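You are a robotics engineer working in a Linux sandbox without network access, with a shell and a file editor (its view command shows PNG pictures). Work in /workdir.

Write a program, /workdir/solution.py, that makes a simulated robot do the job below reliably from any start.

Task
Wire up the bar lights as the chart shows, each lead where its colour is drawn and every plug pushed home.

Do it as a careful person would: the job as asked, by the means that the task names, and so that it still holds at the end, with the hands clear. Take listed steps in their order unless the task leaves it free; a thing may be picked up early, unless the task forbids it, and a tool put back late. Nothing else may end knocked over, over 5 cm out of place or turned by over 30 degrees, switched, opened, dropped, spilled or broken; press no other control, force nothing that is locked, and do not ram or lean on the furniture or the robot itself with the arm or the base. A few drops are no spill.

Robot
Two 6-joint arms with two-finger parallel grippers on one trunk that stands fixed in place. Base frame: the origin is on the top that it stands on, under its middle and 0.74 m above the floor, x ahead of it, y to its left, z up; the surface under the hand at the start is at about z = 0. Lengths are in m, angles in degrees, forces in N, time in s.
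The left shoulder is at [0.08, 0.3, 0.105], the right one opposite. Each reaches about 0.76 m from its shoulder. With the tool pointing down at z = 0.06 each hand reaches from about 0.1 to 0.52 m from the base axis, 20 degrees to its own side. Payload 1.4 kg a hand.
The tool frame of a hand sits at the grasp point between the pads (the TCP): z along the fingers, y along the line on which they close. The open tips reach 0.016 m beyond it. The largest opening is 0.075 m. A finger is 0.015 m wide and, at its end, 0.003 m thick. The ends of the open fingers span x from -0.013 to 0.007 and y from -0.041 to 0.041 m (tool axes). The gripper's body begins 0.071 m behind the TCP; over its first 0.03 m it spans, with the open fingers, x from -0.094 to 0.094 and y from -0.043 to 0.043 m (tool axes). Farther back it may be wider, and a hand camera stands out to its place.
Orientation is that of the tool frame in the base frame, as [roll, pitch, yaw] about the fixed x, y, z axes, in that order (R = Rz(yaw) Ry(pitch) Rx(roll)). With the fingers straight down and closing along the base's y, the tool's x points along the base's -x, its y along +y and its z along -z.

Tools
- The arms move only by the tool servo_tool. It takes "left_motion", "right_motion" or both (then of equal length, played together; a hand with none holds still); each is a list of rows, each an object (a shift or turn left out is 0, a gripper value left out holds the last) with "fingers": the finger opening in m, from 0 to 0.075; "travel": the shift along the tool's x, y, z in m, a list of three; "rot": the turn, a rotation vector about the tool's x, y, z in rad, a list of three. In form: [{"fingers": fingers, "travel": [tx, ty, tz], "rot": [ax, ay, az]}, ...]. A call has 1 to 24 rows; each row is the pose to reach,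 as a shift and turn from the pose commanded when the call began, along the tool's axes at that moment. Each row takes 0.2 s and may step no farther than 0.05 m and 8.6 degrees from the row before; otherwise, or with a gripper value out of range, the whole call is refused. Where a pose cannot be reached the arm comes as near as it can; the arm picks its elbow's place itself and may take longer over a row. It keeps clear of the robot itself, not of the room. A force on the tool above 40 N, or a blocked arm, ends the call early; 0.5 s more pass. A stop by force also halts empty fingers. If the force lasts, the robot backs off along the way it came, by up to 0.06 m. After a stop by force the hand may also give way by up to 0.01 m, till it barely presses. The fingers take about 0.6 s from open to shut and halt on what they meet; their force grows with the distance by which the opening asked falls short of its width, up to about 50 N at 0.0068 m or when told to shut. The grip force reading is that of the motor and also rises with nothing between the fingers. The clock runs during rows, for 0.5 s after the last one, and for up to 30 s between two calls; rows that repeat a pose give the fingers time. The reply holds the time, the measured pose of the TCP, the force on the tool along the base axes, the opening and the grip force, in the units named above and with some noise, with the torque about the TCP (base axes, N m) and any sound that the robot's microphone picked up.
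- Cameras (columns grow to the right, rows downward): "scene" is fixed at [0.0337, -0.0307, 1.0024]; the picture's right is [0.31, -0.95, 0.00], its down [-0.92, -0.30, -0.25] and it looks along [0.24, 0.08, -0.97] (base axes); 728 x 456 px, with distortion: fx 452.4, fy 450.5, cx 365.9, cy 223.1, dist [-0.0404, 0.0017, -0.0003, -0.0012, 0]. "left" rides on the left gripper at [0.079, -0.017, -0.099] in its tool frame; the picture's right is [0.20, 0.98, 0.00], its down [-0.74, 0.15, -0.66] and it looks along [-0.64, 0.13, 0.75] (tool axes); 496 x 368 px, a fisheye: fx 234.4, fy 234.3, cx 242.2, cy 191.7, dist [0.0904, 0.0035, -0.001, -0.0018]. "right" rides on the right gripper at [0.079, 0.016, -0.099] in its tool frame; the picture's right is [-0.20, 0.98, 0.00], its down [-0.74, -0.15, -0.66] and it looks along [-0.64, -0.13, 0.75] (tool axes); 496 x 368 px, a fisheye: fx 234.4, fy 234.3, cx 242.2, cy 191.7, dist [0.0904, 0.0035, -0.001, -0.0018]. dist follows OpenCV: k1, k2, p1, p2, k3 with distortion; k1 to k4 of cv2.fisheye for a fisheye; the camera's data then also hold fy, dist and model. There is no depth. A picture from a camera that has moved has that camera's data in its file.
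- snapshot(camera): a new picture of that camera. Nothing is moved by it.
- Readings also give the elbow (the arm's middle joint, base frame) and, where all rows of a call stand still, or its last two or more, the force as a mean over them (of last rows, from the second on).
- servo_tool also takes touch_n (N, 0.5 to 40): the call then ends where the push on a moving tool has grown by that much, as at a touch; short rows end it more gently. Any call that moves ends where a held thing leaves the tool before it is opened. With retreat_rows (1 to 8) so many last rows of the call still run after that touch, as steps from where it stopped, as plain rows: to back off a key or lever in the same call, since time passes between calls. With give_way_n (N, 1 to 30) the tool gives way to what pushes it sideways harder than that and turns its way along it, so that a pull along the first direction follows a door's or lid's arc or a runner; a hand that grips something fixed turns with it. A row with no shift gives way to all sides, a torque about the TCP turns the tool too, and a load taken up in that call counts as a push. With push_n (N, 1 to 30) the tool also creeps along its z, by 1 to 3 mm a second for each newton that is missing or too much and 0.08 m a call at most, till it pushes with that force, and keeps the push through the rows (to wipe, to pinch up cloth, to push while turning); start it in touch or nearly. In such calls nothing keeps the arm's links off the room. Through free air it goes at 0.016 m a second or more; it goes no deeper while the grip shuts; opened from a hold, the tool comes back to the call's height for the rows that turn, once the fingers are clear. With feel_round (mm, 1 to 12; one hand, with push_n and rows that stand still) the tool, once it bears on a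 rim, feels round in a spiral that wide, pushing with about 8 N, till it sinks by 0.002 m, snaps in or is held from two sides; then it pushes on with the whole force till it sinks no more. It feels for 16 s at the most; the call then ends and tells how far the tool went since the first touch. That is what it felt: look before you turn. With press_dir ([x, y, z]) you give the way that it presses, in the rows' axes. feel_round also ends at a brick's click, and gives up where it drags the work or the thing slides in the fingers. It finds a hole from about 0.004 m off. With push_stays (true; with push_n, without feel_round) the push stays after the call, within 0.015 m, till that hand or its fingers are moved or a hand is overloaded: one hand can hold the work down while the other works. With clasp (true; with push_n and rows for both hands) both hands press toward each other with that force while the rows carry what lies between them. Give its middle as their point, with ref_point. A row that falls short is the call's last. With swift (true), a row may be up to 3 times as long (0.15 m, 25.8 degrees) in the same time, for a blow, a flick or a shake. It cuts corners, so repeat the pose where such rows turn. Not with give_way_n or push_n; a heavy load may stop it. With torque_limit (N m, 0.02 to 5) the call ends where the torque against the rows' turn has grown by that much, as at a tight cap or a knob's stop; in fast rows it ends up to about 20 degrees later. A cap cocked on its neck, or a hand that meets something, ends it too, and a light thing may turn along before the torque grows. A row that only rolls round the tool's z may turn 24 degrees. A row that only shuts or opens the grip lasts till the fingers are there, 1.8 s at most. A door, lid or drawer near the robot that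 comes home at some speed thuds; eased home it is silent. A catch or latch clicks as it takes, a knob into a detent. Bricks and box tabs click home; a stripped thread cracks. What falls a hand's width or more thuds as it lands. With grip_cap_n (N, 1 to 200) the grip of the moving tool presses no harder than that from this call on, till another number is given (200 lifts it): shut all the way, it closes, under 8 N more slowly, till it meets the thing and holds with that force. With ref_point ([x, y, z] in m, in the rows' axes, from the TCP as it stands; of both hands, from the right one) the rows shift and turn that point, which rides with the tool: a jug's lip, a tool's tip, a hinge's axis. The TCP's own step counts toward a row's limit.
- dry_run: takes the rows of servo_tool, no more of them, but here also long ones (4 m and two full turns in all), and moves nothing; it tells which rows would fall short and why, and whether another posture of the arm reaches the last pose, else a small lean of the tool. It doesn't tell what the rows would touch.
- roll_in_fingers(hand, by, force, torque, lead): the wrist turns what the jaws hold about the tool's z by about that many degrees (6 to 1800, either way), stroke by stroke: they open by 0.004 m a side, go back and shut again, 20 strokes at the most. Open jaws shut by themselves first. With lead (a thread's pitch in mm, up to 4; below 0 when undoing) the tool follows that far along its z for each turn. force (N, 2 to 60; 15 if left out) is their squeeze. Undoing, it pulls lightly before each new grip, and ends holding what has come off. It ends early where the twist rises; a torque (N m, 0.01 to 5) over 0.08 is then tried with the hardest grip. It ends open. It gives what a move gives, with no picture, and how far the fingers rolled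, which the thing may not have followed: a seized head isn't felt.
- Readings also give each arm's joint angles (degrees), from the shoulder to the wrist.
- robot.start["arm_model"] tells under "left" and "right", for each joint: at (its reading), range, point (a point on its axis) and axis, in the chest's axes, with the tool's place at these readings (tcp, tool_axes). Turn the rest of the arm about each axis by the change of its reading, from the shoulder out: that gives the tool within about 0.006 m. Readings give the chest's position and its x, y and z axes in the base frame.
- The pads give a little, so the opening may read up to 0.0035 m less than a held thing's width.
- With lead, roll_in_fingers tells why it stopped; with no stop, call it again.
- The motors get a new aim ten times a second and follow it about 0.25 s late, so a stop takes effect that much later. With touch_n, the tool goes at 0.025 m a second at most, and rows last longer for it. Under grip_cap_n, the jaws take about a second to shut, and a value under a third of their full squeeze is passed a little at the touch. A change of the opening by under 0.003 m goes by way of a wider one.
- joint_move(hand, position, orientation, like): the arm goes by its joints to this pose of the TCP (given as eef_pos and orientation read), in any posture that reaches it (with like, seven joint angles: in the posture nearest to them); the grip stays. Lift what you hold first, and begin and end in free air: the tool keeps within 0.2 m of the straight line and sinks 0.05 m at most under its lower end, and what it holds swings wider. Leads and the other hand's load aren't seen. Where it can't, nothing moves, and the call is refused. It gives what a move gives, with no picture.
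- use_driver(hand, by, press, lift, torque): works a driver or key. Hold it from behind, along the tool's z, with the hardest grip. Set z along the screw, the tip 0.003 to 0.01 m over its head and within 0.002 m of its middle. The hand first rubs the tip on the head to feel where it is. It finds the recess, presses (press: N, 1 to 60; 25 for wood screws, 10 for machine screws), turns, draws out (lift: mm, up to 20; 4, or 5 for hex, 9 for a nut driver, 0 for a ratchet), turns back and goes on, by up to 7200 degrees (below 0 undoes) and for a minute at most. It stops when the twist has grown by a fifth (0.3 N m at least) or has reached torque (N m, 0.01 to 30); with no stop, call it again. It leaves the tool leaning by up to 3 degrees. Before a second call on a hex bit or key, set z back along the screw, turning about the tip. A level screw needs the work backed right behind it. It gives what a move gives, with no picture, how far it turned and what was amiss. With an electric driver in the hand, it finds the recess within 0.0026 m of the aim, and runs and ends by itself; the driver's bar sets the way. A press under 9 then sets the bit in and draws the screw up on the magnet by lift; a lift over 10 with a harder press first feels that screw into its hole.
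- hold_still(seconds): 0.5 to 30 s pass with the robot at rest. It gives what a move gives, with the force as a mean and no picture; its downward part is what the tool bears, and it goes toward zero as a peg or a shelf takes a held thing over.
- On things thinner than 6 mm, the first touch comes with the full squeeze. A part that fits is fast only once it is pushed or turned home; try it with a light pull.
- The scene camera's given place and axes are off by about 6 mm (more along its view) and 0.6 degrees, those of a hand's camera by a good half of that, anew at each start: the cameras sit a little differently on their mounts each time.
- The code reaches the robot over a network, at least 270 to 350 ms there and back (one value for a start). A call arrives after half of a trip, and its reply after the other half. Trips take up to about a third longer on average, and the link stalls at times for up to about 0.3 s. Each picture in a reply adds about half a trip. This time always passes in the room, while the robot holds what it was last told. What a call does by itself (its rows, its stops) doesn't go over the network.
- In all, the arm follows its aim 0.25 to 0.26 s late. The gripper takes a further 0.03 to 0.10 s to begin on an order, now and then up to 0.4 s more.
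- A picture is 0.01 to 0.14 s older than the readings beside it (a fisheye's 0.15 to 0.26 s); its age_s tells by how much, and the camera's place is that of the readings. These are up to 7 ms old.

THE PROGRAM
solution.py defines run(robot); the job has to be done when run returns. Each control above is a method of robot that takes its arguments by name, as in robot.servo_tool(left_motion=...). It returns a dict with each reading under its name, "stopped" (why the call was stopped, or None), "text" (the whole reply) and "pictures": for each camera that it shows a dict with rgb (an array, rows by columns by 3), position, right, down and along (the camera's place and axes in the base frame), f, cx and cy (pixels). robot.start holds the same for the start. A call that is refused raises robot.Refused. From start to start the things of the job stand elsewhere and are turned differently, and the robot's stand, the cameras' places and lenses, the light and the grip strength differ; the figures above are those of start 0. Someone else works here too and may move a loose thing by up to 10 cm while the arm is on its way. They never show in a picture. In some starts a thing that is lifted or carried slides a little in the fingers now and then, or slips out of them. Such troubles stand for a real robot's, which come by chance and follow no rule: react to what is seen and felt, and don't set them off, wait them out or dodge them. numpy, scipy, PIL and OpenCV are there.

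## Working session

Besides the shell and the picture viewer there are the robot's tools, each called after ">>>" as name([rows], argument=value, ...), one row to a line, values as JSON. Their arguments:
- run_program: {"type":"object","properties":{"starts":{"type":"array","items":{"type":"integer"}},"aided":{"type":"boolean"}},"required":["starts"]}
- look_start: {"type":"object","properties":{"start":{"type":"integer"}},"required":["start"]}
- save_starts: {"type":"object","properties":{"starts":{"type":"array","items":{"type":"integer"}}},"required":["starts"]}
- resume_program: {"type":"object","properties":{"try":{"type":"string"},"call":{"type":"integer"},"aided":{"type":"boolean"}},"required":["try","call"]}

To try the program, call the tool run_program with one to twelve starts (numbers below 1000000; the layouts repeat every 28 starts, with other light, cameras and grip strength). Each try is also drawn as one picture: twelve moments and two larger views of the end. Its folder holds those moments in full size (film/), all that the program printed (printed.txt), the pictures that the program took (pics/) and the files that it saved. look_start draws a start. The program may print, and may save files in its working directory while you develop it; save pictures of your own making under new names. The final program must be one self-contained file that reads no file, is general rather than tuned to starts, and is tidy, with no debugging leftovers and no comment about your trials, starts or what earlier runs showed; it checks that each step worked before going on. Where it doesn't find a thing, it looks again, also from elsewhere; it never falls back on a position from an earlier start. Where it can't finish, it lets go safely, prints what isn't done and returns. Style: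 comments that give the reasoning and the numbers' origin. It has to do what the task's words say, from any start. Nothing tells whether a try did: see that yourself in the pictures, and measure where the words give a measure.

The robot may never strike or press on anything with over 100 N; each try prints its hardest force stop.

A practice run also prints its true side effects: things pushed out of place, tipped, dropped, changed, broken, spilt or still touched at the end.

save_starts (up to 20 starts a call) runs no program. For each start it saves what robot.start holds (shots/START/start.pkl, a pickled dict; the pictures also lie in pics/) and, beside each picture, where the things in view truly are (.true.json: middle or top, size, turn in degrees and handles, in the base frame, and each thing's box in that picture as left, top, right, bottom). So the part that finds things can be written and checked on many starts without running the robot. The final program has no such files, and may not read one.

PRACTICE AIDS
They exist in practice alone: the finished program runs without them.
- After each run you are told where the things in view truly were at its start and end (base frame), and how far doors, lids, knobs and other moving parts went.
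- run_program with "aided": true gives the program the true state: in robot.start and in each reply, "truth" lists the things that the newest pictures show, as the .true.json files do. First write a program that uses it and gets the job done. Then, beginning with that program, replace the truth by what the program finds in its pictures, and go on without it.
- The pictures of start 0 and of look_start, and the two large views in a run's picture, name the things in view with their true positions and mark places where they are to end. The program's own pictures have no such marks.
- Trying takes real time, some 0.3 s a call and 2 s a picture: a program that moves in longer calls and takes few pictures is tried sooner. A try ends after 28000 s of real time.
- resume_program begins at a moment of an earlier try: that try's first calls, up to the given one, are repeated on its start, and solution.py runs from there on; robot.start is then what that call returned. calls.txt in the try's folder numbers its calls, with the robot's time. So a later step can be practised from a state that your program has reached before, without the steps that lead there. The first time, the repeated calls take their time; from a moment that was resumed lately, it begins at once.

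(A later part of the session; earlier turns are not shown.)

```bash
cd /workdir && sed -n 1,420p src/e_job.py
```

```text
# ------------------------------------------------------------------ grips

class Grip:
    """One way to take a plug from the table. `at` is where the pads' middle comes along the lead,
    and `skew` how far the hand's heading is off the lead's there (180: back to front)."""

    def __init__(self, plug, at, lean, roll, skew, gap):
        self.style = at, lean, roll, skew, gap
        self.by_cable, self.cable = at < BOOT_END, plug.cable.path
        self.plug = plug = plug.hanging_from(at) if self.by_cable else plug
        self.gap, self.heading = gap, plug.heading + skew
        self.R = attitude(self.heading, lean - plug.dip * (abs(skew) < 90), roll)
        self.ahead = along_heading(self.heading)
        self.up = np.cross(self.ahead, self.R[:, 1])
        self.corner = plug.centre + at * plug.axis - PAD_AHEAD * self.ahead
        # The pressed fingertips meet the table at a good half of the height that the cameras give.
        self.table = 0.6 * plug.floor

    def pose(self, height, gap=None):
        """The tool's pose with the lower fingertip at `height` over the table."""
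        spread = (self.gap if gap is None else gap) / 2 + 0.003
        lowest = self.corner[2] - self.table - spread * abs(self.R[2, 1])
        return self.corner + self.up * (height - lowest) / self.up[2] - self.R @ FINGERTIP, self.R

    def crowding(self, cables):
        """The share of the place under and between the fingers that other cables take."""
        outer = self.gap / 2 + 0.005
        swept = (self.corner + np.linspace(-0.004, 0.013, 8)[:, None, None] * self.ahead
                 + np.linspace(-outer, outer, 17)[:, None] * np.cross(Z, self.ahead))
        if not self.by_cable:
            return cables.at(swept).mean()
        meant = distance(swept[..., None, :2], self.cable[:, :2]).min(-1) < 0.007
        return np.where(meant, cables.at(swept, self.plug.colour), cables.at(swept)).mean()


def grip_styles():
    """All ways to grip, the best first, with their costs. Only the plain ones leave the plug so that
    it can go straight into a socket; after the others it has to be laid down again, which costs 1."""
    styles = []
    for at, lean, roll, skew, gap in itertools.product(
            (GRIP_AT, GRIP_AT - 0.003, 0.002, 0.008, *CABLE_AT), (LEAN, 20, 6), (0, 12, -12, 24, -24, 36, -36),
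            (0, 18, -18, 180, 162, 198), (0.03, 0.021)):
        plain = BOOT_END < at <= GRIP_AT and lean == LEAN and abs(roll) <= 12 and abs(skew) < 90
        cost = ((not plain) + (roll / 40) ** 2 + 0.4 * (skew % 180 != 0) + 0.4 * (skew > 90)
                + 0.15 * (gap < 0.03) + 0.15 * (at != GRIP_AT) + (0.4 - 5 * at) * (at < BOOT_END)
                + 0.002 * abs(lean - 20) * (not plain))
        styles.append((cost, plain, (at, lean, roll, skew, gap)))
    return sorted(styles, key=lambda style: style[0])


def plain_hold(colour):
    """A plug in tool axes as the plain grip leaves it."""
    R = attitude(0, LEAN)
    return Plug(colour, FINGERTIP + R.T @ [PAD_AHEAD - GRIP_AT, 0, BODY_RADIUS], R.T @ X)


def levelled(held, heading, roll=0.0):
    """Tool axes in which the held plug lies level and points along `heading`."""
    axis = held.axis
    if axis[0] > 0:                                              # gripped back to front
        axis, heading = -axis, heading + 180
    lean = np.degrees(np.arctan2(axis[2], -axis[0]))
    R = attitude(heading, lean, roll)
    return turn(np.cross(R @ axis, along_heading(heading))) @ R


# ------------------------------------------------------------------ the job

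# Where each hand looks from, as (x, y, z, heading, lean, roll) for the left one; the right one
# mirrors it. They span the arm's working postures, so that every joint's offset shows.
SURVEY = ((0.36, 0.30, 0.16, 0, 30, 0), (0.42, 0.08, 0.20, -10, 75, 0), (0.33, 0.05, 0.16, 0, 35, 0),
          (0.40, 0.00, 0.13, 0, 30, -15), (0.38, -0.07, 0.10, 0, 30, -20), (0.30, 0.05, 0.14, -60, 15, 0),
          (0.22, 0.08, 0.13, 0, 0, 0), (0.33, 0.17, 0.13, 0, 0, 0), (0.38, 0.30, 0.10, 0, 30, 0))
# These look down on all of the table that the arm reaches, along and across.
SEARCH = ((0.39, 0.05, 0.12, 0, 12, -10), (0.26, 0.05, 0.13, 0, 0, 0), (0.24, 0.25, 0.13, 0, 0, 0),
          (0.40, 0.27, 0.12, 0, 5, 0), (0.33, 0.42, 0.13, 20, 5, 0), (0.34, 0.16, 0.12, -90, 10, 0),
          (0.20, 0.08, 0.12, -100, 5, 0), (0.37, 0.00, 0.12, -80, 15, 0))
PARKED = (0.24, 0.47, 0.16, 40, 10, 0)
HOVER = 0.06                             # lifts a carried plug over those that are in their sockets
OVERHEAD = 0.115                         # keeps the fingers over the lamps' bulbs
# A tug on its lead draws a plug out by 2 to 3 mm before the socket lets go. A hand camera judges that
# depth to about 1 mm from overhead, and to 2 mm from just behind the plug.
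SNUG, LOOSE = 0.0018, 0.004
TRIES = 18                               # grips and searches for each socket


class Setback(Exception):
    """A step didn't work out; its plug is then looked for and tried again."""


class Socket:
    def __init__(self, number, place, colour):
        self.number, self.place, self.colour = number, place, colour
        self.filled = False              # whether a plug is in it
        self.home = False                # whether that plug is known to be all the way in
        self.tries = 0
        self.play = SNUG                 # how far its plug may seem to stand out
        # How far a taut lead may hold the hand off its aim. Each newton makes about 4 mm, and the
        # lead's other plug comes out at about 10 N.
        self.pull = 0.025

    def __str__(self):
        return f'socket {self.number + 1} from the left ({self.colour})'


class Job:
    def __init__(self, robot):
        self.robot = robot
        self.hands = [Hand(robot, 'left'), Hand(robot, 'right')]
        self.working = None              # the hand that isn't parked
        self.sockets, self.devices, self.front_x = [], [], np.inf
        self.views = []                  # the latest pictures, the newest first
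        self.moves = 0                   # how often leads have been handled
        self.loose = []                  # plugs believed to lie on the table
        self.last_seen = {}              # for each colour, where one of its plugs last lay
        self.missed = set()              # colours searched for in vain since the last plug went in
        self.failed = []                 # grips that didn't work, as (where, style)
        self.laid = []                   # plugs as they were laid down
        self.styles = grip_styles()

    # ---------------------------------------------------------- getting about

    def solids(self):
        """The devices and the chart behind them, the arms' feet and the scene camera's mast, and the
        plugs in place with the start of their cables."""
        posts = [hand.chain.points[0] for hand in self.hands] + [0.1 * Z]
        return (self.devices + [(post - [0.06, 0.06, 0.2], post + [0.06, 0.06, 0.2]) for post in posts]
                + [(s.place - [0.06, 0.007, 0.012], s.place + [0, 0.007, 0.007]) for s in self.sockets if s.filled])

    def travel(self, hand, p, R, gap=None):
        """Take a hand somewhere, well above whatever lies on the table, with the other one parked."""
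        if self.working not in (None, hand):
            self.park(self.working)
        self.working = hand
        for near_enough in (0, 0.03):
            arrived = hand.travel(p, R, self.solids() + [slab(0.04)], gap)
            self.check_hold(hand)
            if arrived or distance(hand.pose[0], p) < near_enough:
                return
        raise Setback('the arm was stopped on its way')

    def go_to(self, hand, x, y, z, heading, lean, roll):
        self.travel(hand, np.array([x, y * hand.side, z]),
                    attitude(heading * hand.side, lean, roll * hand.side), WIDE)

    def park(self, hand):
        self.go_to(hand, *PARKED)
        self.working = None

    @staticmethod
    def check_hold(hand):
        if hand.held and not hand.holding:
            raise Setback('the plug slipped out of the fingers')
        if hand.held and hand.popped:
            raise Setback('a plug was pulled out of its socket')

    def let_go(self, hand):
        """Open the fingers and rise, having first lowered anything that they hold onto the table."""
        p, R = hand.pose
        if hand.holding:
            p = p - np.clip(p[0] - self.front_x + 0.15, 0, 0.12) * X      # clear of the sockets' cables
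            lowest = (p + hand.points(hand.gap) @ R.T)[:, 2].min()
            hand.move((p, R), (p - max(lowest - 0.002, 0) * Z, R), step=0.012)
        self.moves += hand.held is not None
        hand.held = None
        hand.fingers(max(hand.gap, 0.024))
        p, R = hand.pose
        rise = 0.07 - (p + R @ FINGERTIP)[2]
        if rise > 0.005:
            hand.move((p + rise * unit(Z - R[:, 1] * R[2, 1]), R))

    # ---------------------------------------------------------- looking

    def survey(self):
        """Calibrate both arms, and find the sockets, their colours on the chart, and the plugs."""
        views = [hand.adopt(View(self.robot.start['pictures'][hand.name])) for hand in self.hands]
        for shift in ([0, 0, 0], [-0.03, 0.04, 0.01], [0.01, 0.08, 0.02]):
            for hand in self.hands:
                for pose in SURVEY:
                    self.go_to(hand, *np.add(pose[:3], shift), *pose[3:])
                    views.append(hand.look())
                    keep(views[-1], 'survey') #DEV
            explained = calibrate(self.hands, views)
            places = find_sockets(views) if explained > 0.6 else None
            ahead = [view for view in views if view.tool_R[0, 2] > 0.85]
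            colours = read_chart(ahead, places[:, 0].mean()) if places is not None else None
            note('survey', explained, places if places is None else (places * 1000).round().tolist(), colours) #DEV
            if colours:
                break
            views = views[-2 * len(SURVEY):]
        else:
            raise Setback("the sockets and the chart couldn't be made out")
        self.lay_out(places, colours)
        for view in views:
            if view.tool_R[2, 2] < -0.8:
                self.notice(view)

    def lay_out(self, places, colours):
        """Note the sockets, and boxes round the devices that they belong to."""
        # The devices stand in one line, which is better known than each socket's own depth.
        self.front_x, _, level = np.median(places, axis=0)
        places[np.abs(places[:, 0] - self.front_x) < 0.005, 0] = self.front_x
        places[:, 2] = (places[:, 2] + level) / 2
        self.sockets = [Socket(*each) for each in zip(range(8), places, colours)]
        for first, last, left, right, crown in DEVICES:
            x, _, z = places[first:last + 1].mean(0)
            low = np.array([x, places[last, 1] - right, -0.1])
            high = np.array([x + 0.12, places[first, 1] + left, z + ABOVE_SOCKET])
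            self.devices += [(low, high)] + [(low + 0.012 * X, high + crown * Z)] * (crown > 0)
        self.devices.append((np.array([self.front_x + 0.11, -1, -0.1]), np.array([2, 1, 0.3])))
        for socket in self.sockets:
            if not self.serving(socket):
                socket.tries = TRIES

    def look(self, hand):
        view = hand.look()
        keep(view, 'look') #DEV
        self.notice(view)
        return view

    def trust(self, plug):
        """Near sightings count for more than far ones, and less once leads have been handled since."""
        return plug.score - distance(plug.centre, plug.view.p) - 0.1 * min(self.moves - plug.view.moves, 2)

    def notice(self, view):
        """Bring what is known of the loose plugs up to date with a view."""
        view.moves, view.plugs = self.moves, []
        self.views = [view] + self.views[:15]
        for colour in {s.colour for s in self.sockets if not s.filled}:
            # A plug in a socket or in the fingers looks like one on the table behind it.
            decoys = [s.place - BODY_LENGTH / 2 * X for s in self.sockets if s.filled and s.colour == colour]
            if view.held and view.held.colour == colour:
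                decoys.append(view.tool_p + view.tool_R @ view.held.centre)
            seen = [plug for plug in plugs_on_table(view, colour, self.front_x)
                    if clearance(np.linspace(plug.centre, view.p, 40), self.devices) > 0
                    and all(np.linalg.norm(np.cross(unit(plug.centre - view.p), decoy - view.p)) > 0.016
                            for decoy in decoys)]
            view.plugs += seen
            for old in [plug for plug in self.loose if plug.colour == colour]:
                again = nearest(seen, old.centre, 0.025)
                score, shown = plug_scores(view, colour, old.centre[None], old.axis[None])
                if again and self.trust(old) > self.trust(again) and score[0] > 0.3:
                    seen.remove(again)
                elif again or (distance(old.centre, view.p) < 0.3 and shown[0] > 0.95 and score[0] < 0.2):
                    self.forget(old)
            self.loose += seen
        note('   loose', *[f'{p.colour[0]}({p.centre[0]*1000:.0f},{p.centre[1]*1000:.0f},{p.heading:.0f}|{self.trust(p):.2f})' for p in self.loose]) #DEV

    def forget(self, plug):
        self.last_seen[plug.colour] = plug.centre
        self.loose = [other for other in self.loose
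                      if other.colour != plug.colour or distance(other.centre, plug.centre) > 0.01]

    def empty_sockets(self, colour):
        return [s for s in self.sockets if s.colour == colour and not s.filled]

    def loose_plugs(self, colour):
        """The likeliest plugs of a colour, no more than it has empty sockets."""
        plugs = sorted((p for p in self.loose if p.colour == colour), key=self.trust, reverse=True)
        return plugs[:len(self.empty_sockets(colour))]

    def search(self, socket):
        """Look over the table until a plug for this socket shows: first about where one last lay, and
        each time from slightly different places."""
        socket.tries += 1
        near = self.last_seen.get(socket.colour, socket.place)
        shift = 0.025 * along_heading(137 * socket.tries)
        note('== search', socket.colour, near) #DEV
        for hand in sorted(self.hands, key=lambda hand: -hand.side * near[1]):
            for pose in sorted(SEARCH, key=lambda pose: distance(np.array(pose[:3]) * [1, hand.side, 0], near)):
                self.go_to(hand, *(pose[:3] + shift), *pose[3:])
                self.look(hand)
                if any(self.trust(plug) > 0.4 for plug in self.loose_plugs(socket.colour)):
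                    return
        self.missed.add(socket.colour)

    def look_again(self, hand, plug, reach):
        """The plug as a new picture shows it within `reach` of where it was, or None."""
        return nearest([p for p in self.look(hand).plugs if p.colour == plug.colour], plug.centre, reach)

    def hover_over(self, hand, place, headings):
        """Bring the camera over a place, with the hand as upright as can be and at one of these headings."""
        bearing = heading_of(place - hand.chain.points[0])
        for lean, way in itertools.product((3, 12, 22, 35), (*headings, bearing, bearing + 70, bearing - 70)):
            # This puts the place about 20 degrees inside the picture's steepest edge.
            p = place * [1, 1, 0] + (0.018 - 0.002 * lean) * along_heading(way) + OVERHEAD * Z
            p[0], R = min(p[0], self.front_x - 0.01), attitude(way, lean)
            if hand.reach(p, R) is not None and clearance(p + hand.points(WIDE) @ R.T, self.solids()) > 0.003:
                self.travel(hand, p, R, WIDE)
                return

    def look_down_on(self, hand, plug, place, headings):
        """Look for a plug from right above a place, where cables in the air hide the least of the table.
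        One that hangs along the plug hides it from there, so then look from either side."""
        self.forget(plug)
        for aside in (0, 0.05, -0.05):
            self.hover_over(hand, place + aside * np.cross(Z, plug.axis), headings)
            seen = self.look_again(hand, plug, 0.15)
            if seen:
                return seen
            if is_gone(self.views[0], plug):
                break
        raise Setback("the plug isn't where it was")

    def look_along(self, hand, plug):
        """Look at a plug from above with the picture's width along its cable, so that much of that shows."""
        path = plug.cable.path
        back = unit(path[min(len(path) - 1, 20)] - plug.centre)
        place = plug.centre + 0.06 * back
        return self.look_down_on(hand, plug, place, sorted(
            heading_of(back) + np.array([90, -90]), key=lambda heading: abs(hand.swing(place, heading))))

    # ---------------------------------------------------------- picking up and laying down

    def way_in(self, hand, socket, held):
        """The tool's axes in which this hand can push that plug into a socket, or None. Rolling the
        hand about the plug brings sockets on the far side within reach, with the elbow well bent."""
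        for roll in (0, 10, 20, 30):
            R = levelled(held, 0, -roll * hand.side)
            p = socket.place - R @ held.front
            if (held.axis[0] < 0 and distance(held.centre, FINGERTIP) < 0.025
                    and hand.reach(p, R, 5.0, 52.0) is not None
                    and clearance(p + hand.points(0.014, False) @ R.T, self.devices + [slab(0.005)]) > 0.001):
                return R
        return None

    def serving(self, socket):
        """The hands that can bring a plug to this socket, the nearer one first."""
        return [hand for hand in sorted(self.hands, key=lambda hand: -hand.side * socket.place[1])
                if self.way_in(hand, socket, plain_hold(socket.colour)) is not None]

    def cables_round(self, plug):
        known = np.array([plug.centre, *plug.cable.path])
        return Clutter(self.views, known.min(0) - 0.045, known.max(0) + 0.045, 0.0015, plug)

    def choose_grip(self, plug, socket, hands, before=None):
        """The cost, hand and grip that take a plug most safely, if possible so as to serve its socket;
        no grip if none fits. The grip chosen `before` is kept unless another is clearly better."""
        serving, solids, cables = self.serving(socket) if socket else [], self.solids(), self.cables_round(plug)
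        # Pulling a plug out from under a strand is worth a detour, unless that has been done already.
        hooking = 2.5 / (1 + 0.5 * sum(laid.colour == plug.colour and distance(laid.centre, plug.centre) < 0.1
                                       for laid in self.laid))
        best = np.inf, min(hands, key=lambda hand: distance(hand.chain.points[0], plug.centre)), None
        for cost, plain, style in self.styles:
            if cost >= best[0]:
                break
            if style[0] < BOOT_END and plug.hanging_from(style[0]) is None:
                continue
            grip = Grip(plug, *style)
            cost += sum(0.4 + 0.6 * (style == tried) for where, tried in self.failed
                        if distance(where, plug.centre) < 0.015 and tried[0] == style[0])
            cost += 18 * grip.crowding(cables) + hooking * plug.covered_behind(style[0])
            cost += 0.2 * (before is not None and style[3] != before.style[3])
            if cost >= best[0]:
                continue
            stages = [(grip.pose(height), gap) for height, gap in
                      ((0, grip.gap), (0.02, grip.gap), (0.04, grip.gap), (HOVER, grip.gap + 0.016))]
            for hand in hands:
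                total = (cost + (plain and hand not in serving) + 0.5 * max(-plug.centre[1] * hand.side, 0)
                         + (0.3 if before else 0.1) * (hand is not self.working))
                if total >= best[0] or abs(hand.swing(grip.corner, grip.heading)) > 135:
                    continue
                room = min(clearance(p + hand.points(gap) @ R.T, solids) for (p, R), gap in stages)
                total += 150 * max(0.007 - room, 0)
                if room > 0.001 and total < best[0] and all(hand.reach(*stages[k][0]) is not None for k in (0, -1)):
                    best = total, hand, grip
        note('  grip', best[1].name, best[2] and np.round(best[2].style, 3).tolist(), round(best[0], 2), 'trace', len(plug.cable.path), 'cov', (plug.cable.covered * 1000).round().astype(int)[::3].tolist(), 'dip', round(plug.dip)) #DEV
        return best

    def size_up(self, plug, socket):
        """Look at a plug from above and choose how to take it. Returns it as seen, the hand and the grip."""
        _, hand, grip = self.choose_grip(plug, socket, self.hands)
        for hands in (self.hands, self.hands, None):
            above, looked = self.look_down_on(hand, plug, plug.centre, [grip.heading] if grip else []), hand
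            cost, hand, grip = self.choose_grip(above, socket, hands or [hand], grip)
            if cost > 2.2:                                       # its cable may offer a clearer place
                with contextlib.suppress(Setback):
                    above = self.look_along(looked, above)
                cost, hand, grip = self.choose_grip(above, socket, hands or [hand], grip)
            moved, plug = distance(above.centre, plug.centre), above
            if hand is looked and moved < 0.04:
                break
        if grip is None:
            self.forget(plug)
            raise Setback('no hand can get at the plug')
        return plug, hand, grip

    def pick_up(self, plug, socket):
        """Take a loose plug, judging it and the grip afresh as the hand comes nearer.
        Returns the hand that holds it, and the plug as it lay."""
        above, hand, grip = self.size_up(plug, socket)
        plug = above
        for last in (False, True):
            p, R = grip.pose(HOVER)
            with self.risking(plug, grip):
                self.travel(hand, p, R, grip.gap + 0.016)
            plug = seen_closer(self.look(hand), plug, above) or plug     # a cable in the air may hide it
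            if last:
                break
            grip = self.choose_grip(plug, socket, [hand], grip)[2] or grip
            if distance(grip.pose(HOVER)[0], p) < 0.02 and angle_between(grip.R, R) < 14:
                break
        with self.risking(plug, grip):
            return hand, self.take_hold(hand, Grip(plug, *grip.style), plug, above)

    @contextlib.contextmanager
    def risking(self, plug, grip):
        """Note a grip as failed unless the enclosed step goes through."""
        self.failed.append((plug.centre, grip.style))
        yield
        self.failed.pop()

    def take_hold(self, hand, grip, plug, above):
        """Come down on a plug, grip it and lift it. Returns it as it lay."""
        cables = self.cables_round(plug)
        hand.move(grip.pose(0.045), grip.pose(0.016), gap=grip.gap)
        show(hand, 'low') #DEV
        lag = grip.pose(0.016)[0] - hand.pose[0]
        if not grip.by_cable:
```

```bash
cd /workdir && sed -n 421,820p src/e_job.py; cat src/z_dev.py
```

```text
            low = hand.look()
            keep(low, 'low') #DEV
            grip = Grip(seen_closer(low, plug, above) or plug, *grip.style)
            if is_gone(low, grip.plug):
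                raise Setback('the plug has moved')
        self.forget(plug)
        self.moves += 1
        self.close_on(hand, grip, lag)

        # The plug lies on the table, and so does the lower fingertip unless a cable is under it.
        p, R = hand.pose
        table = np.clip((p + R @ FINGERTIP)[2] - 0.0095 * abs(R[2, 1]), grip.table - 0.003, grip.table + 0.002)
        centre = grip.plug.centre + (table - grip.plug.floor) * Z
        hand.held = Plug(plug.colour, R.T @ (centre - p) * [1, 0, 1], unit(R.T @ grip.plug.axis * [1, 0, 1]))
        hand.held_gap = hand.gap
        note('   hold', (hand.held.centre - plain_hold('red').centre) @ attitude(0, LEAN).T * 1000, np.degrees(np.arctan2(hand.held.axis[2], -hand.held.axis[0])), 'table', table * 1000, 'gap', hand.gap * 1000) #DEV
        self.lift(hand, grip, cables)
        return grip.plug

    def close_on(self, hand, grip, lag):
        """Set the fingertips lightly on the table, so that the pads reach below the plug's middle,
        and shut them. `lag` is how far the hand trails its aim."""
        p, R = grip.pose(0.0)
        hand.press([(p + lag, R, 0 * Z), (p + lag, R, -2 * Z)], grip.corner, 0.007)
        show(hand, 'down') #DEV
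        note('   tip', (hand.pose[0] + hand.pose[1] @ FINGERTIP) * 1000, 'off', (hand.pose[0] - p) * 1000) #DEV
        if (hand.pose[0] - p)[2] > 0.007:
            raise Setback('the fingers landed on something')
        # The pads give, so a body of 13 mm reads as 11 to 12, and a cable of 4 mm as 1 to 4.
        width, least, most = (0.004, 0.0008, 0.0055) if grip.by_cable else (0.013, 0.009, 0.0135)
        if grip.style[2]:                                        # rolled, the lower finger rises as it shuts
            hand.press([(grip.pose(0.0, width)[0] + lag, R, -2 * Z)], grip.corner, gap=width + 0.003)
        hand.fingers(0.0)
        show(hand, 'shut') #DEV
        if not least < hand.gap < most:
            raise Setback("the fingers didn't close on the plug alone")

    def lift(self, hand, grip, cables):
        """Raise a gripped plug, having first drawn it out from under anything that its pin would hook."""
        (p, R), plug, at = hand.pose, grip.plug, grip.style[0]
        ahead = np.arange(at, BODY_LENGTH / 2 + PIN_LENGTH[plug.colour], 0.001)[:, None] * plug.axis
        crossed = [cables.at(plug.centre + ahead + side * np.cross(Z, plug.axis)).max() > 0.5
                   for side in (-0.011, 0.011)]
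        # Held by its cable the plug droops, and has to go higher for a strand on it to slide off.
        drawn, rise, path = p, (HOVER - 0.4 * at * grip.by_cable) * grip.up, []
        if all(crossed) or grip.by_cable:
            for back in np.arange(0.01, 0.041 - 0.4 * at * grip.by_cable, 0.01):
                there = p - back * plug.axis + 0.003 * Z
                if (clearance(there + hand.points(hand.gap, False) @ R.T, self.solids()) < 0.003
                        or hand.reach(there + rise, R) is None):
                    break
                drawn, path = there, [(there, R)]
        note('   crossed', crossed, distance(drawn, p)) #DEV
        hand.move(*path, (drawn + rise, R), step=0.015)
        show(hand, 'lifted') #DEV
        self.check_hold(hand)

    def choose_spot(self, hand, lay, socket, snagged, before=None):
        """A bare place near where the held plug `lay`, from which a hand that serves the socket can
        take it with the plain grip. Returns the plug as it will lie there, and the tool's pose."""
        held, takers, solids = hand.held, self.serving(socket), self.solids()
        x, y, heading = (a.ravel() for a in np.meshgrid(
            self.front_x - np.arange(0.12, 0.25, 0.02), np.arange(-0.32, 0.33, 0.02), np.arange(-135.0, 136, 15)))
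        centres = np.c_[x, y, np.full(len(x), BODY_RADIUS)]
        # Once it is let go, the springy cable turns the plug nearly halfway back to how it lay.
        rest = heading + 0.4 * wrap(lay.heading - heading)
        axes = along_heading((heading + rest) / 2)
        along, across = (a.reshape(-1, 1) for a in np.meshgrid(np.arange(-0.032, 0.033, 0.004),
                                                               np.arange(-0.024, 0.025, 0.006)))
        area = centres[:, None] + along * axes[:, None] + across * np.cross(Z, axes)[:, None]
        cables = Clutter(self.views, centres.min(0) - 0.05, centres.max(0) + 0.05, 0.003)
        # A hand turns by up to 118 degrees from its arm's bearing, and grips well within 0.5 m.
        awkward = [0.01 * np.maximum(np.abs(taker.swing(centres, rest)) - 85, 0)
                   + 5 * np.maximum(distance(centres, taker.chain.points[0]) - 0.46, 0) for taker in takers]
        costs = (distance(centres, lay.centre) + 0.5 * distance(centres, socket.place) + np.min(awkward, axis=0)
                 + 0.0007 * np.abs(wrap(lay.heading - heading)) + 0.0005 * np.abs(rest)
                 + 5 * cables.at(area, held.colour).mean(1))
        if before:
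            costs += 0.08 * ((distance(centres, before.centre) > 0.025) | (np.abs(wrap(rest - before.heading)) > 5))
        for other in self.loose:
            costs += distance(centres, other.centre) < 0.055
        for earlier in self.laid:                                # what didn't help there may do so elsewhere
            costs += 0.15 * (earlier.colour == held.colour) * (distance(centres, earlier.centre) < 0.05)
        if snagged:                                              # just far enough to get out from under it
            costs += 5 * np.abs(distance(centres, lay.centre) - 0.06) + 0.003 * np.abs(wrap(lay.heading - heading))
        for colour, length in ((held.colour, 0.4), (snagged, 0.52)):     # a lead is 0.55 m long
            costs += 2 * (sum(distance(centres, s.place) for s in self.sockets
                              if s.filled and s.colour == colour) > length)
        feasible = np.abs(hand.swing(centres, heading + 180 * (held.axis[0] > 0))) < 115
        for k in np.flatnonzero(feasible)[np.argsort(costs[feasible])]:
            R = levelled(held, heading[k])
            p = centres[k] - R @ held.centre
            p[2] = max(p[2], -(R @ FINGERTIP)[2])
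            if (all(hand.reach(p + height * Z, R) is not None for height in (0, HOVER))
                    and clearance(p + hand.points(0.03) @ R.T, solids) > 0.008):
                note('  spot', centres[k], heading[k], rest[k], round(costs[k], 2)) #DEV
                return Plug(held.colour, centres[k], along_heading(rest[k]), 0.7, self.views[0]), p, R
        raise Setback('no place to lay the plug down')

    def lay_down(self, hand, lay, socket, snagged):
        """Put the held plug on a bare spot. Returns it as it then lies."""
        spot, p, R = self.choose_spot(hand, lay, socket, snagged)
        self.travel(hand, p + HOVER * Z, R)
        self.look(hand)
        spot, p, R = self.choose_spot(hand, lay, socket, snagged, spot)
        self.travel(hand, p + HOVER * Z, R)
        hand.move((p + 0.015 * Z, R), (p - 0.001 * Z, R), step=0.012)
        show(hand, 'laid') #DEV
        reach = 0.04 + distance(hand.held.centre, FINGERTIP)     # held by its cable, a plug dangles
        hand.held = None
        self.moves += 1
        self.laid.append(spot)
        hand.fingers(0.03)
        hand.move((p + HOVER * Z, R), gap=0.045)
        plug = self.look_again(hand, spot, reach)
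        if plug is None:
            self.loose.append(spot)
        return plug or spot

    # ---------------------------------------------------------- plugging in

    def line_up(self, hand, socket):
        """Hold the plug beside and above its socket, where the camera sees both past the fingers, and
        measure both there, so that what is left of the arm's errors cancels. Returns the socket's
        place as this arm has it, or None if the plug doesn't sit well in the fingers."""
        R, place, held = self.way_in(hand, socket, hand.held), None, None
        if R is None:
            return None
        for aside in (0.04, 0.075, -0.06):
            p = (socket.place - (PIN_LENGTH[socket.colour] + 0.022) * X + 0.032 * Z
                 + aside * hand.side * Y - R @ hand.held.front)
            if hand.reach(p, R) is None:
                continue
            self.travel(hand, p, R)
            view = self.look(hand)
            held = held or measure_held(view, hand.held)
            ray = ring_ray(view, socket.place)
            if place is None and ray is not None:
                # One sighting is good to about 1 mm, and the survey is hardly worse.
                seen = view.p + ray * (socket.place[0] - view.p[0]) / ray[0]
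                place = 0.4 * socket.place + 0.6 * seen
                note('   ring', (seen - socket.place) * 1000) #DEV
            if held and place is not None:
                break
        hand.held = held or hand.held
        note('   held', bool(held), (hand.held.centre - plain_hold('red').centre) @ attitude(0, LEAN).T * 1000, np.degrees(np.arctan2(hand.held.axis[2], -hand.held.axis[0]))) #DEV
        if self.way_in(hand, socket, hand.held) is None:
            return None
        return socket.place if place is None else place

    def shortfall(self, hand, place):
        """From the held plug's shoulder to where it is when home."""
        p, R = hand.pose
        return place - p - R @ hand.held.front

    def approach(self, hand, socket, place, R):
        """Lead the pin at the socket until something holds it back. Returns the aim for the tool
        that would then have the plug home, or None if the lead is caught and won't reach."""
        pin, home = PIN_LENGTH[hand.held.colour], place - R @ hand.held.front
        # Friction makes the hand trail its aim by a steady 1 to 3 mm as long as it keeps going the
        # same way. So it comes in short steps, and that lag is measured and added to the aim.
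        lag = np.zeros(3)
        for away, gain in ((0.016, 0.0), (0.0105, 0.9), (0.006, 0.5), (0.003, 0.4), (0.001, 0.4),
                           (-0.004, 0.3), (-0.008, 0.3), (-0.012, 0.0)):
            hand.move((home + lag - (pin + away) * X, R), step=0.012)
            miss = self.shortfall(hand, place) - (pin + away) * X
            note('    near', away, (self.shortfall(hand, place) - pin * X) * 1000) #DEV
            self.check_hold(hand)
            if away < 0 and miss[0] > 0.0025:
                break
            if away > 0 and np.linalg.norm(lag + miss) > socket.pull:
                socket.pull = min(socket.pull + 0.01, 0.045)
                note('!! taut') #DEV
                return None
            lag += gain * miss * [away > 0.002, 1, 1]
        return home + lag

    def insert(self, hand, place, home, R):
        """Find the hole with the pin and push the plug home."""
        pin = PIN_LENGTH[hand.held.colour]
        touch = home - (self.shortfall(hand, place)[0] - 0.003) * X
        # The hole's chamfer takes a pin from 2 mm off. If that fails, the tip circles on the face.
        circling = [(touch + 0.00028 * (k + 8) * np.array([0, np.cos(0.8 * k), np.sin(0.8 * k)]), R, X)
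                    for k in range(16)]
        for search in ([], circling):
            if search:
                hand.press([(touch, R, 0 * X)] + search + [(touch, R, X)], place)
                note('    circled', (self.shortfall(hand, place) - pin * X) * 1000, hand.force) #DEV
            hand.press([(touch, R, X), (home, R, 3 * X), (home, R, 6 * X)], place, 0.012)
            note('    6N', (self.shortfall(hand, place) - pin * X) * 1000, hand.force, hand.snapped) #DEV
            self.check_hold(hand)
            # With 6 N on it the arm flexes, and a pin on the face reads as 2 to 5 mm deep.
            if search or self.shortfall(hand, place)[0] < pin - 0.005:
                self.push_home(hand, place, R, (17, 22, 26) if search else (17, 22))
            if hand.snapped:
                return

    def push_home(self, hand, place, R, forces):
        """Push harder and harder until the socket snaps, which takes about 15 N."""
        home = place - R @ hand.held.front - self.shortfall(hand, place) * [0, 1, 1]
        for force in forces:
            # Each push eases off within its call, as an arm that ends a call straining counts as blocked.
            ended = hand.press([(home, R, force * X)] * 3 + [(home, R, 0 * X)], place, 0.025)
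            note('    push', force, self.shortfall(hand, place) * 1000, hand.force, hand.snapped, np.degrees(turn_of(hand.pose[1] @ R.T))) #DEV
            self.check_hold(hand)
            on_face = self.shortfall(hand, place)[0] > PIN_LENGTH[hand.held.colour] - 0.004
            if hand.snapped or on_face or not ended:
                return

    def withdraw(self, hand, socket, place, R):
        """Pull lightly, and draw the pin out if it comes, or else push it back. Returns whether it came."""
        here = place - R @ hand.held.front - self.shortfall(hand, place) * [0, 1, 1]
        hand.press([(here, R, 0 * X), (here, R, -5 * X)], place, 0.012)
        note('    pulled', self.shortfall(hand, place) * 1000, hand.force) #DEV
        if self.shortfall(hand, place)[0] < 0.006:
            self.push_home(hand, place, R, (17,))
            return False
        hand.move((here - (PIN_LENGTH[socket.colour] + 0.02) * X, R))
        return True

    def release(self, hand, socket, sure):
        """Let go of a plug in its socket. It counts as home if it felt so and isn't seen to stand out."""
        hand.held, socket.filled = None, True
        self.moves += 1
        self.missed.clear()
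        hand.fingers(0.026)
        p, R = hand.pose
        up = np.cross(X, R[:, 1])
        hand.move((p + 0.02 * up - 0.003 * X, R), (p + 0.045 * up + 0.015 * Z - 0.003 * X, R))
        hand.fingers(0.05)
        short = standing_out(self.look(hand), socket.colour, socket.place)
        socket.home = sure and (short is None or short < LOOSE)
        note('** IN', socket, socket.home) #DEV

    def push_again(self, socket, short):
        """Take a fresh, straight hold of a plug that may not be home in its socket, and push it."""
        held = plain_hold(socket.colour)
        hand = self.serving(socket)[0]
        R = self.way_in(hand, socket, held)
        p, up = socket.place - short * X - R @ held.front, np.cross(X, R[:, 1])
        socket.tries += 3
        socket.play = LOOSE
        note('== push again', socket, short) #DEV
        self.travel(hand, p + 0.05 * up, R, 0.028)
        hand.move((p + 0.012 * up, R))
        hand.move((2 * p + 0.012 * up - hand.pose[0], R), step=0.007)
        hand.fingers(0.0)
        show(hand, 'shut') #DEV
        if hand.gap < 0.009:
            raise Setback("the fingers didn't close on the plug in its socket")
        hand.held, hand.held_gap, hand.snapped = held, hand.gap, False
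        self.push_home(hand, socket.place, R, (17, 22))
        if not (hand.snapped or socket.home) and self.withdraw(hand, socket, socket.place, R):
            socket.filled = False
            raise Setback("the plug didn't stay in its socket")
        self.release(hand, socket, True)

    def plug_in(self, hand, socket):
        """Put the held plug into a socket and let go of it. Returns False if it is still in the hand."""
        for _ in range(2):
            place = self.line_up(hand, socket)
            if place is None:
                break
            R, hand.snapped = self.way_in(hand, socket, hand.held), False
            home = self.approach(hand, socket, place, R)
            if home is None:
                break
            self.insert(hand, place, home, R)
            # A plug that holds a pull without having snapped may only be jammed askew.
            if hand.snapped or not self.withdraw(hand, socket, place, R):
                self.release(hand, socket, hand.snapped)
                return True
            if hand.held.view is None:                           # not made out in the fingers, it may sit askew
                break
        return False

    # ---------------------------------------------------------- the order of the work

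    def socket_for(self, plug):
        """Of a lead's two sockets, the plug that goes first takes the one on the side that its cable
        comes from; the other plug then passes in front of it and the lead makes no loop."""
        return min(self.empty_sockets(plug.colour), key=lambda s: (s.tries >= TRIES, s.place[1] * plug.axis[1]))

    def beneath(self, socket, plug):
        """Another loose plug that would be hard to get at once this socket is filled, if any."""
        for colour in COLOURS:
            for other in self.loose_plugs(colour):
                if (other is not plug and other.centre[0] > self.front_x - 0.1
                        and abs(other.centre[1] - socket.place[1]) < 0.04):
                    return other
        return None

    def next_plug(self, colours):
        """Deal with one plug. A lead that is begun is finished first; then come the plugs nearest to
        the devices, before cables hang over them, and those that lie on top."""
        def urgency(plug):
            begun = len(self.empty_sockets(plug.colour)) == 1
            return (plug.centre[0] + (0.2 if begun else -0.12 * plug.covered_behind(GRIP_AT))
                    - 0.05 * max(self.socket_for(plug).tries - 2, 0))

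        plug = max((plug for colour in colours for plug in self.loose_plugs(colour)), key=urgency)
        other = self.beneath(self.socket_for(plug), plug)
        if other and self.socket_for(other).tries < 4:
            plug = other
        socket = self.socket_for(plug)
        aside = self.beneath(socket, plug) is not None and socket.tries < 2
        note(f'== {socket} try {socket.tries} plug', plug.centre, plug.heading, 'aside' * aside) #DEV
        for _ in range(3):
            socket.tries += 1
            hand, lay = self.pick_up(plug, None if aside else socket)
            snagged = snagged_lead(self.look(hand))
            note('!! snagged', snagged) if snagged else None #DEV
            if not aside and not snagged and self.plug_in(hand, socket):
                return
            plug = self.lay_down(hand, lay, socket, snagged)
            if aside:
                return

    def inspect(self, sockets):
        """Look at these sockets from above, and push again any plug that isn't known to be home."""
        view = None
        for socket in sockets:
            shorts = []
            for aside in (-0.025, 0.03, -0.05):
                y = socket.place[1] + aside
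                if view is None or abs(view.p[1] - socket.place[1]) > 0.05 or aside != -0.025:
                    hand = self.hands[int(y < 0)]
                    self.travel(hand, np.array([self.front_x - 0.02, y, OVERHEAD]),
                                attitude(0, 20, -10 * hand.side * (abs(y) < 0.1)), WIDE)
                    view = self.look(hand)
                short = standing_out(view, socket.colour, socket.place)
                socket.filled = short is not None or ring_ray(view, socket.place) is None
                note('   inspect', socket, short, socket.filled) #DEV
                shorts += [short] * (short is not None)
                if not socket.filled or shorts and np.mean(shorts) < socket.play - 0.0004:
                    break
            short = np.median(shorts) if shorts else 0.0
            socket.home &= socket.filled and short < LOOSE
            if socket.filled and (short > socket.play or not socket.home) and socket.tries < TRIES:
                self.push_again(socket, short)
                view = None

    def step(self):
        """Do the next thing that is due. Returns False when nothing more can be done."""
        filled = [s for s in self.sockets if s.filled]
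        doubtful = [s for s in filled if not s.home and s.tries < TRIES]
        wanted = [s for s in self.sockets if not s.filled and s.tries < TRIES]
        colours = {s.colour for s in wanted if self.loose_plugs(s.colour)}
        unseen = [s for s in wanted if s.colour not in colours and not (colours and s.colour in self.missed)]
        if any(hand.popped for hand in self.hands):
            for hand in self.hands:
                hand.popped = False
            self.inspect(filled)
        elif doubtful:
            self.inspect(doubtful)
        elif unseen:
            self.search(min(unseen, key=lambda s: s.tries))
        elif colours:
            self.next_plug(colours)
        else:
            note('== inspect') #DEV
            self.inspect(filled)
            return (any(hand.popped for hand in self.hands)
                    or any(not s.home and s.tries < TRIES for s in self.sockets))
        return True

    def wire_up(self):
        for _ in range(len(self.sockets) * TRIES):
            try:
                if not self.step():
                    return
            except (Setback, self.robot.Refused) as setback:
                print(f'Trying again: {setback}.')
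                note('!! SETBACK', setback) #DEV
                if self.working:
                    self.let_go(self.working)
                    self.look(self.working)


def run(robot):
    job = Job(robot)
    try:
        job.survey()
        job.wire_up()
    except (Setback, robot.Refused) as trouble:
        print(f'Gave up: {trouble}.')
    if job.working:
        with contextlib.suppress(Setback, robot.Refused):
            job.let_go(job.working)
            job.park(job.working)
    if not job.sockets:
        print('Not done: no lead is plugged in.')
    for socket in job.sockets:
        if not socket.home:
            print(f'Not done: {socket} has no plug pushed home.')


import pickle, time, traceback
TRUTH=[None]; T0=time.time(); LIMIT=[2200,800]
TXT=open('log.txt','w',buffering=1); LOGF=open('log.pkl','wb'); NV=[0]; RB=[None]; NC=[0]
np.set_printoptions(precision=3,suppress=True,linewidth=250)
def note(*a): print(*[x.round(1) if isinstance(x,np.ndarray) and np.abs(x).max()>1.5 else (round(float(x),3) if isinstance(x,float) else x) for x in a],file=TXT)
def show(h,tag):
    r=h.reply; p,R=h.pose
    note(f"  {tag:7s} t={r['t']} c={NC[0]} p={(p*1000).round(1)} lag={((h.aim_p-h.read_p)*1000).round(1)} F={h.force} gap={h.gap}")
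def keep(v,tag):
    d={k:x for k,x in v.__dict__.items() if k not in('hand','free','colour_maps','body_maps','plugs','held','rgb')}
    d['held']=v.held and (v.held.colour,v.held.centre,v.held.axis); d['png']=cv2.imencode('.png',v.rgb)[1]
    pickle.dump(dict(tag=tag,hand=v.hand.name,errors=v.hand.errors,call=NC[0],truth=TRUTH[0],**d),LOGF); LOGF.flush()
    if tag!='survey': note(f'  [view {NV[0]} {v.hand.name[0]} {tag} c={NC[0]}]',v.tool_p*1000)
    NV[0]+=1
JL=open('joints.pkl','wb')
def jlog(h,part,r): pickle.dump(dict(hand=h.name,call=NC[0],rows=part,q=h.q,read=(h.read_p,h.read_R),force=h.force,stopped=r['stopped'],held=bool(h.held),t=r['t']),JL); JL.flush()
class _Spy:
    def __init__(s,r): s.r=r; s.start=r.start; s.Refused=r.Refused
    def snapshot(s,**k):
        if time.time()-T0>LIMIT[0] or NC[0]>LIMIT[1]: raise RuntimeError('dev cut-off')
        NC[0]+=1; r=s.r.snapshot(**k); TRUTH[0]=[(t['name'],t['centre']) for t in r.get('truth') or [] if 'plug' in t['name']]; return r
    def joint_move(s,**k):
        NC[0]+=1; note('      ** resync',k['hand']); return s.r.joint_move(**k)
    def servo_tool(s,**k):
        NC[0]+=1; r=s.r.servo_tool(**k)
        ex=[f'{a}' if b is True else f'{a}: {b}' for a,b in r.items() if a not in('text','truth','pictures','t','stops so far','head pan, tilt') and b is not None and not a.startswith(('left_','right_','chest','stopped in')) and 'allow a turn' not in a]
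        if ex: note('      ** call',NC[0],r['t'],str(ex)[:260])
        return r
_run=run
def run(robot):
    pickle.dump(robot.start,open('start.pkl','wb')); t=time.time()
    try: _run(_Spy(robot))
    except Exception: note(traceback.format_exc()); raise
    finally: note('END real',time.time()-t,'cpu',time.process_time(),'MB',__import__('resource').getrusage(0).ru_maxrss//1024)
```

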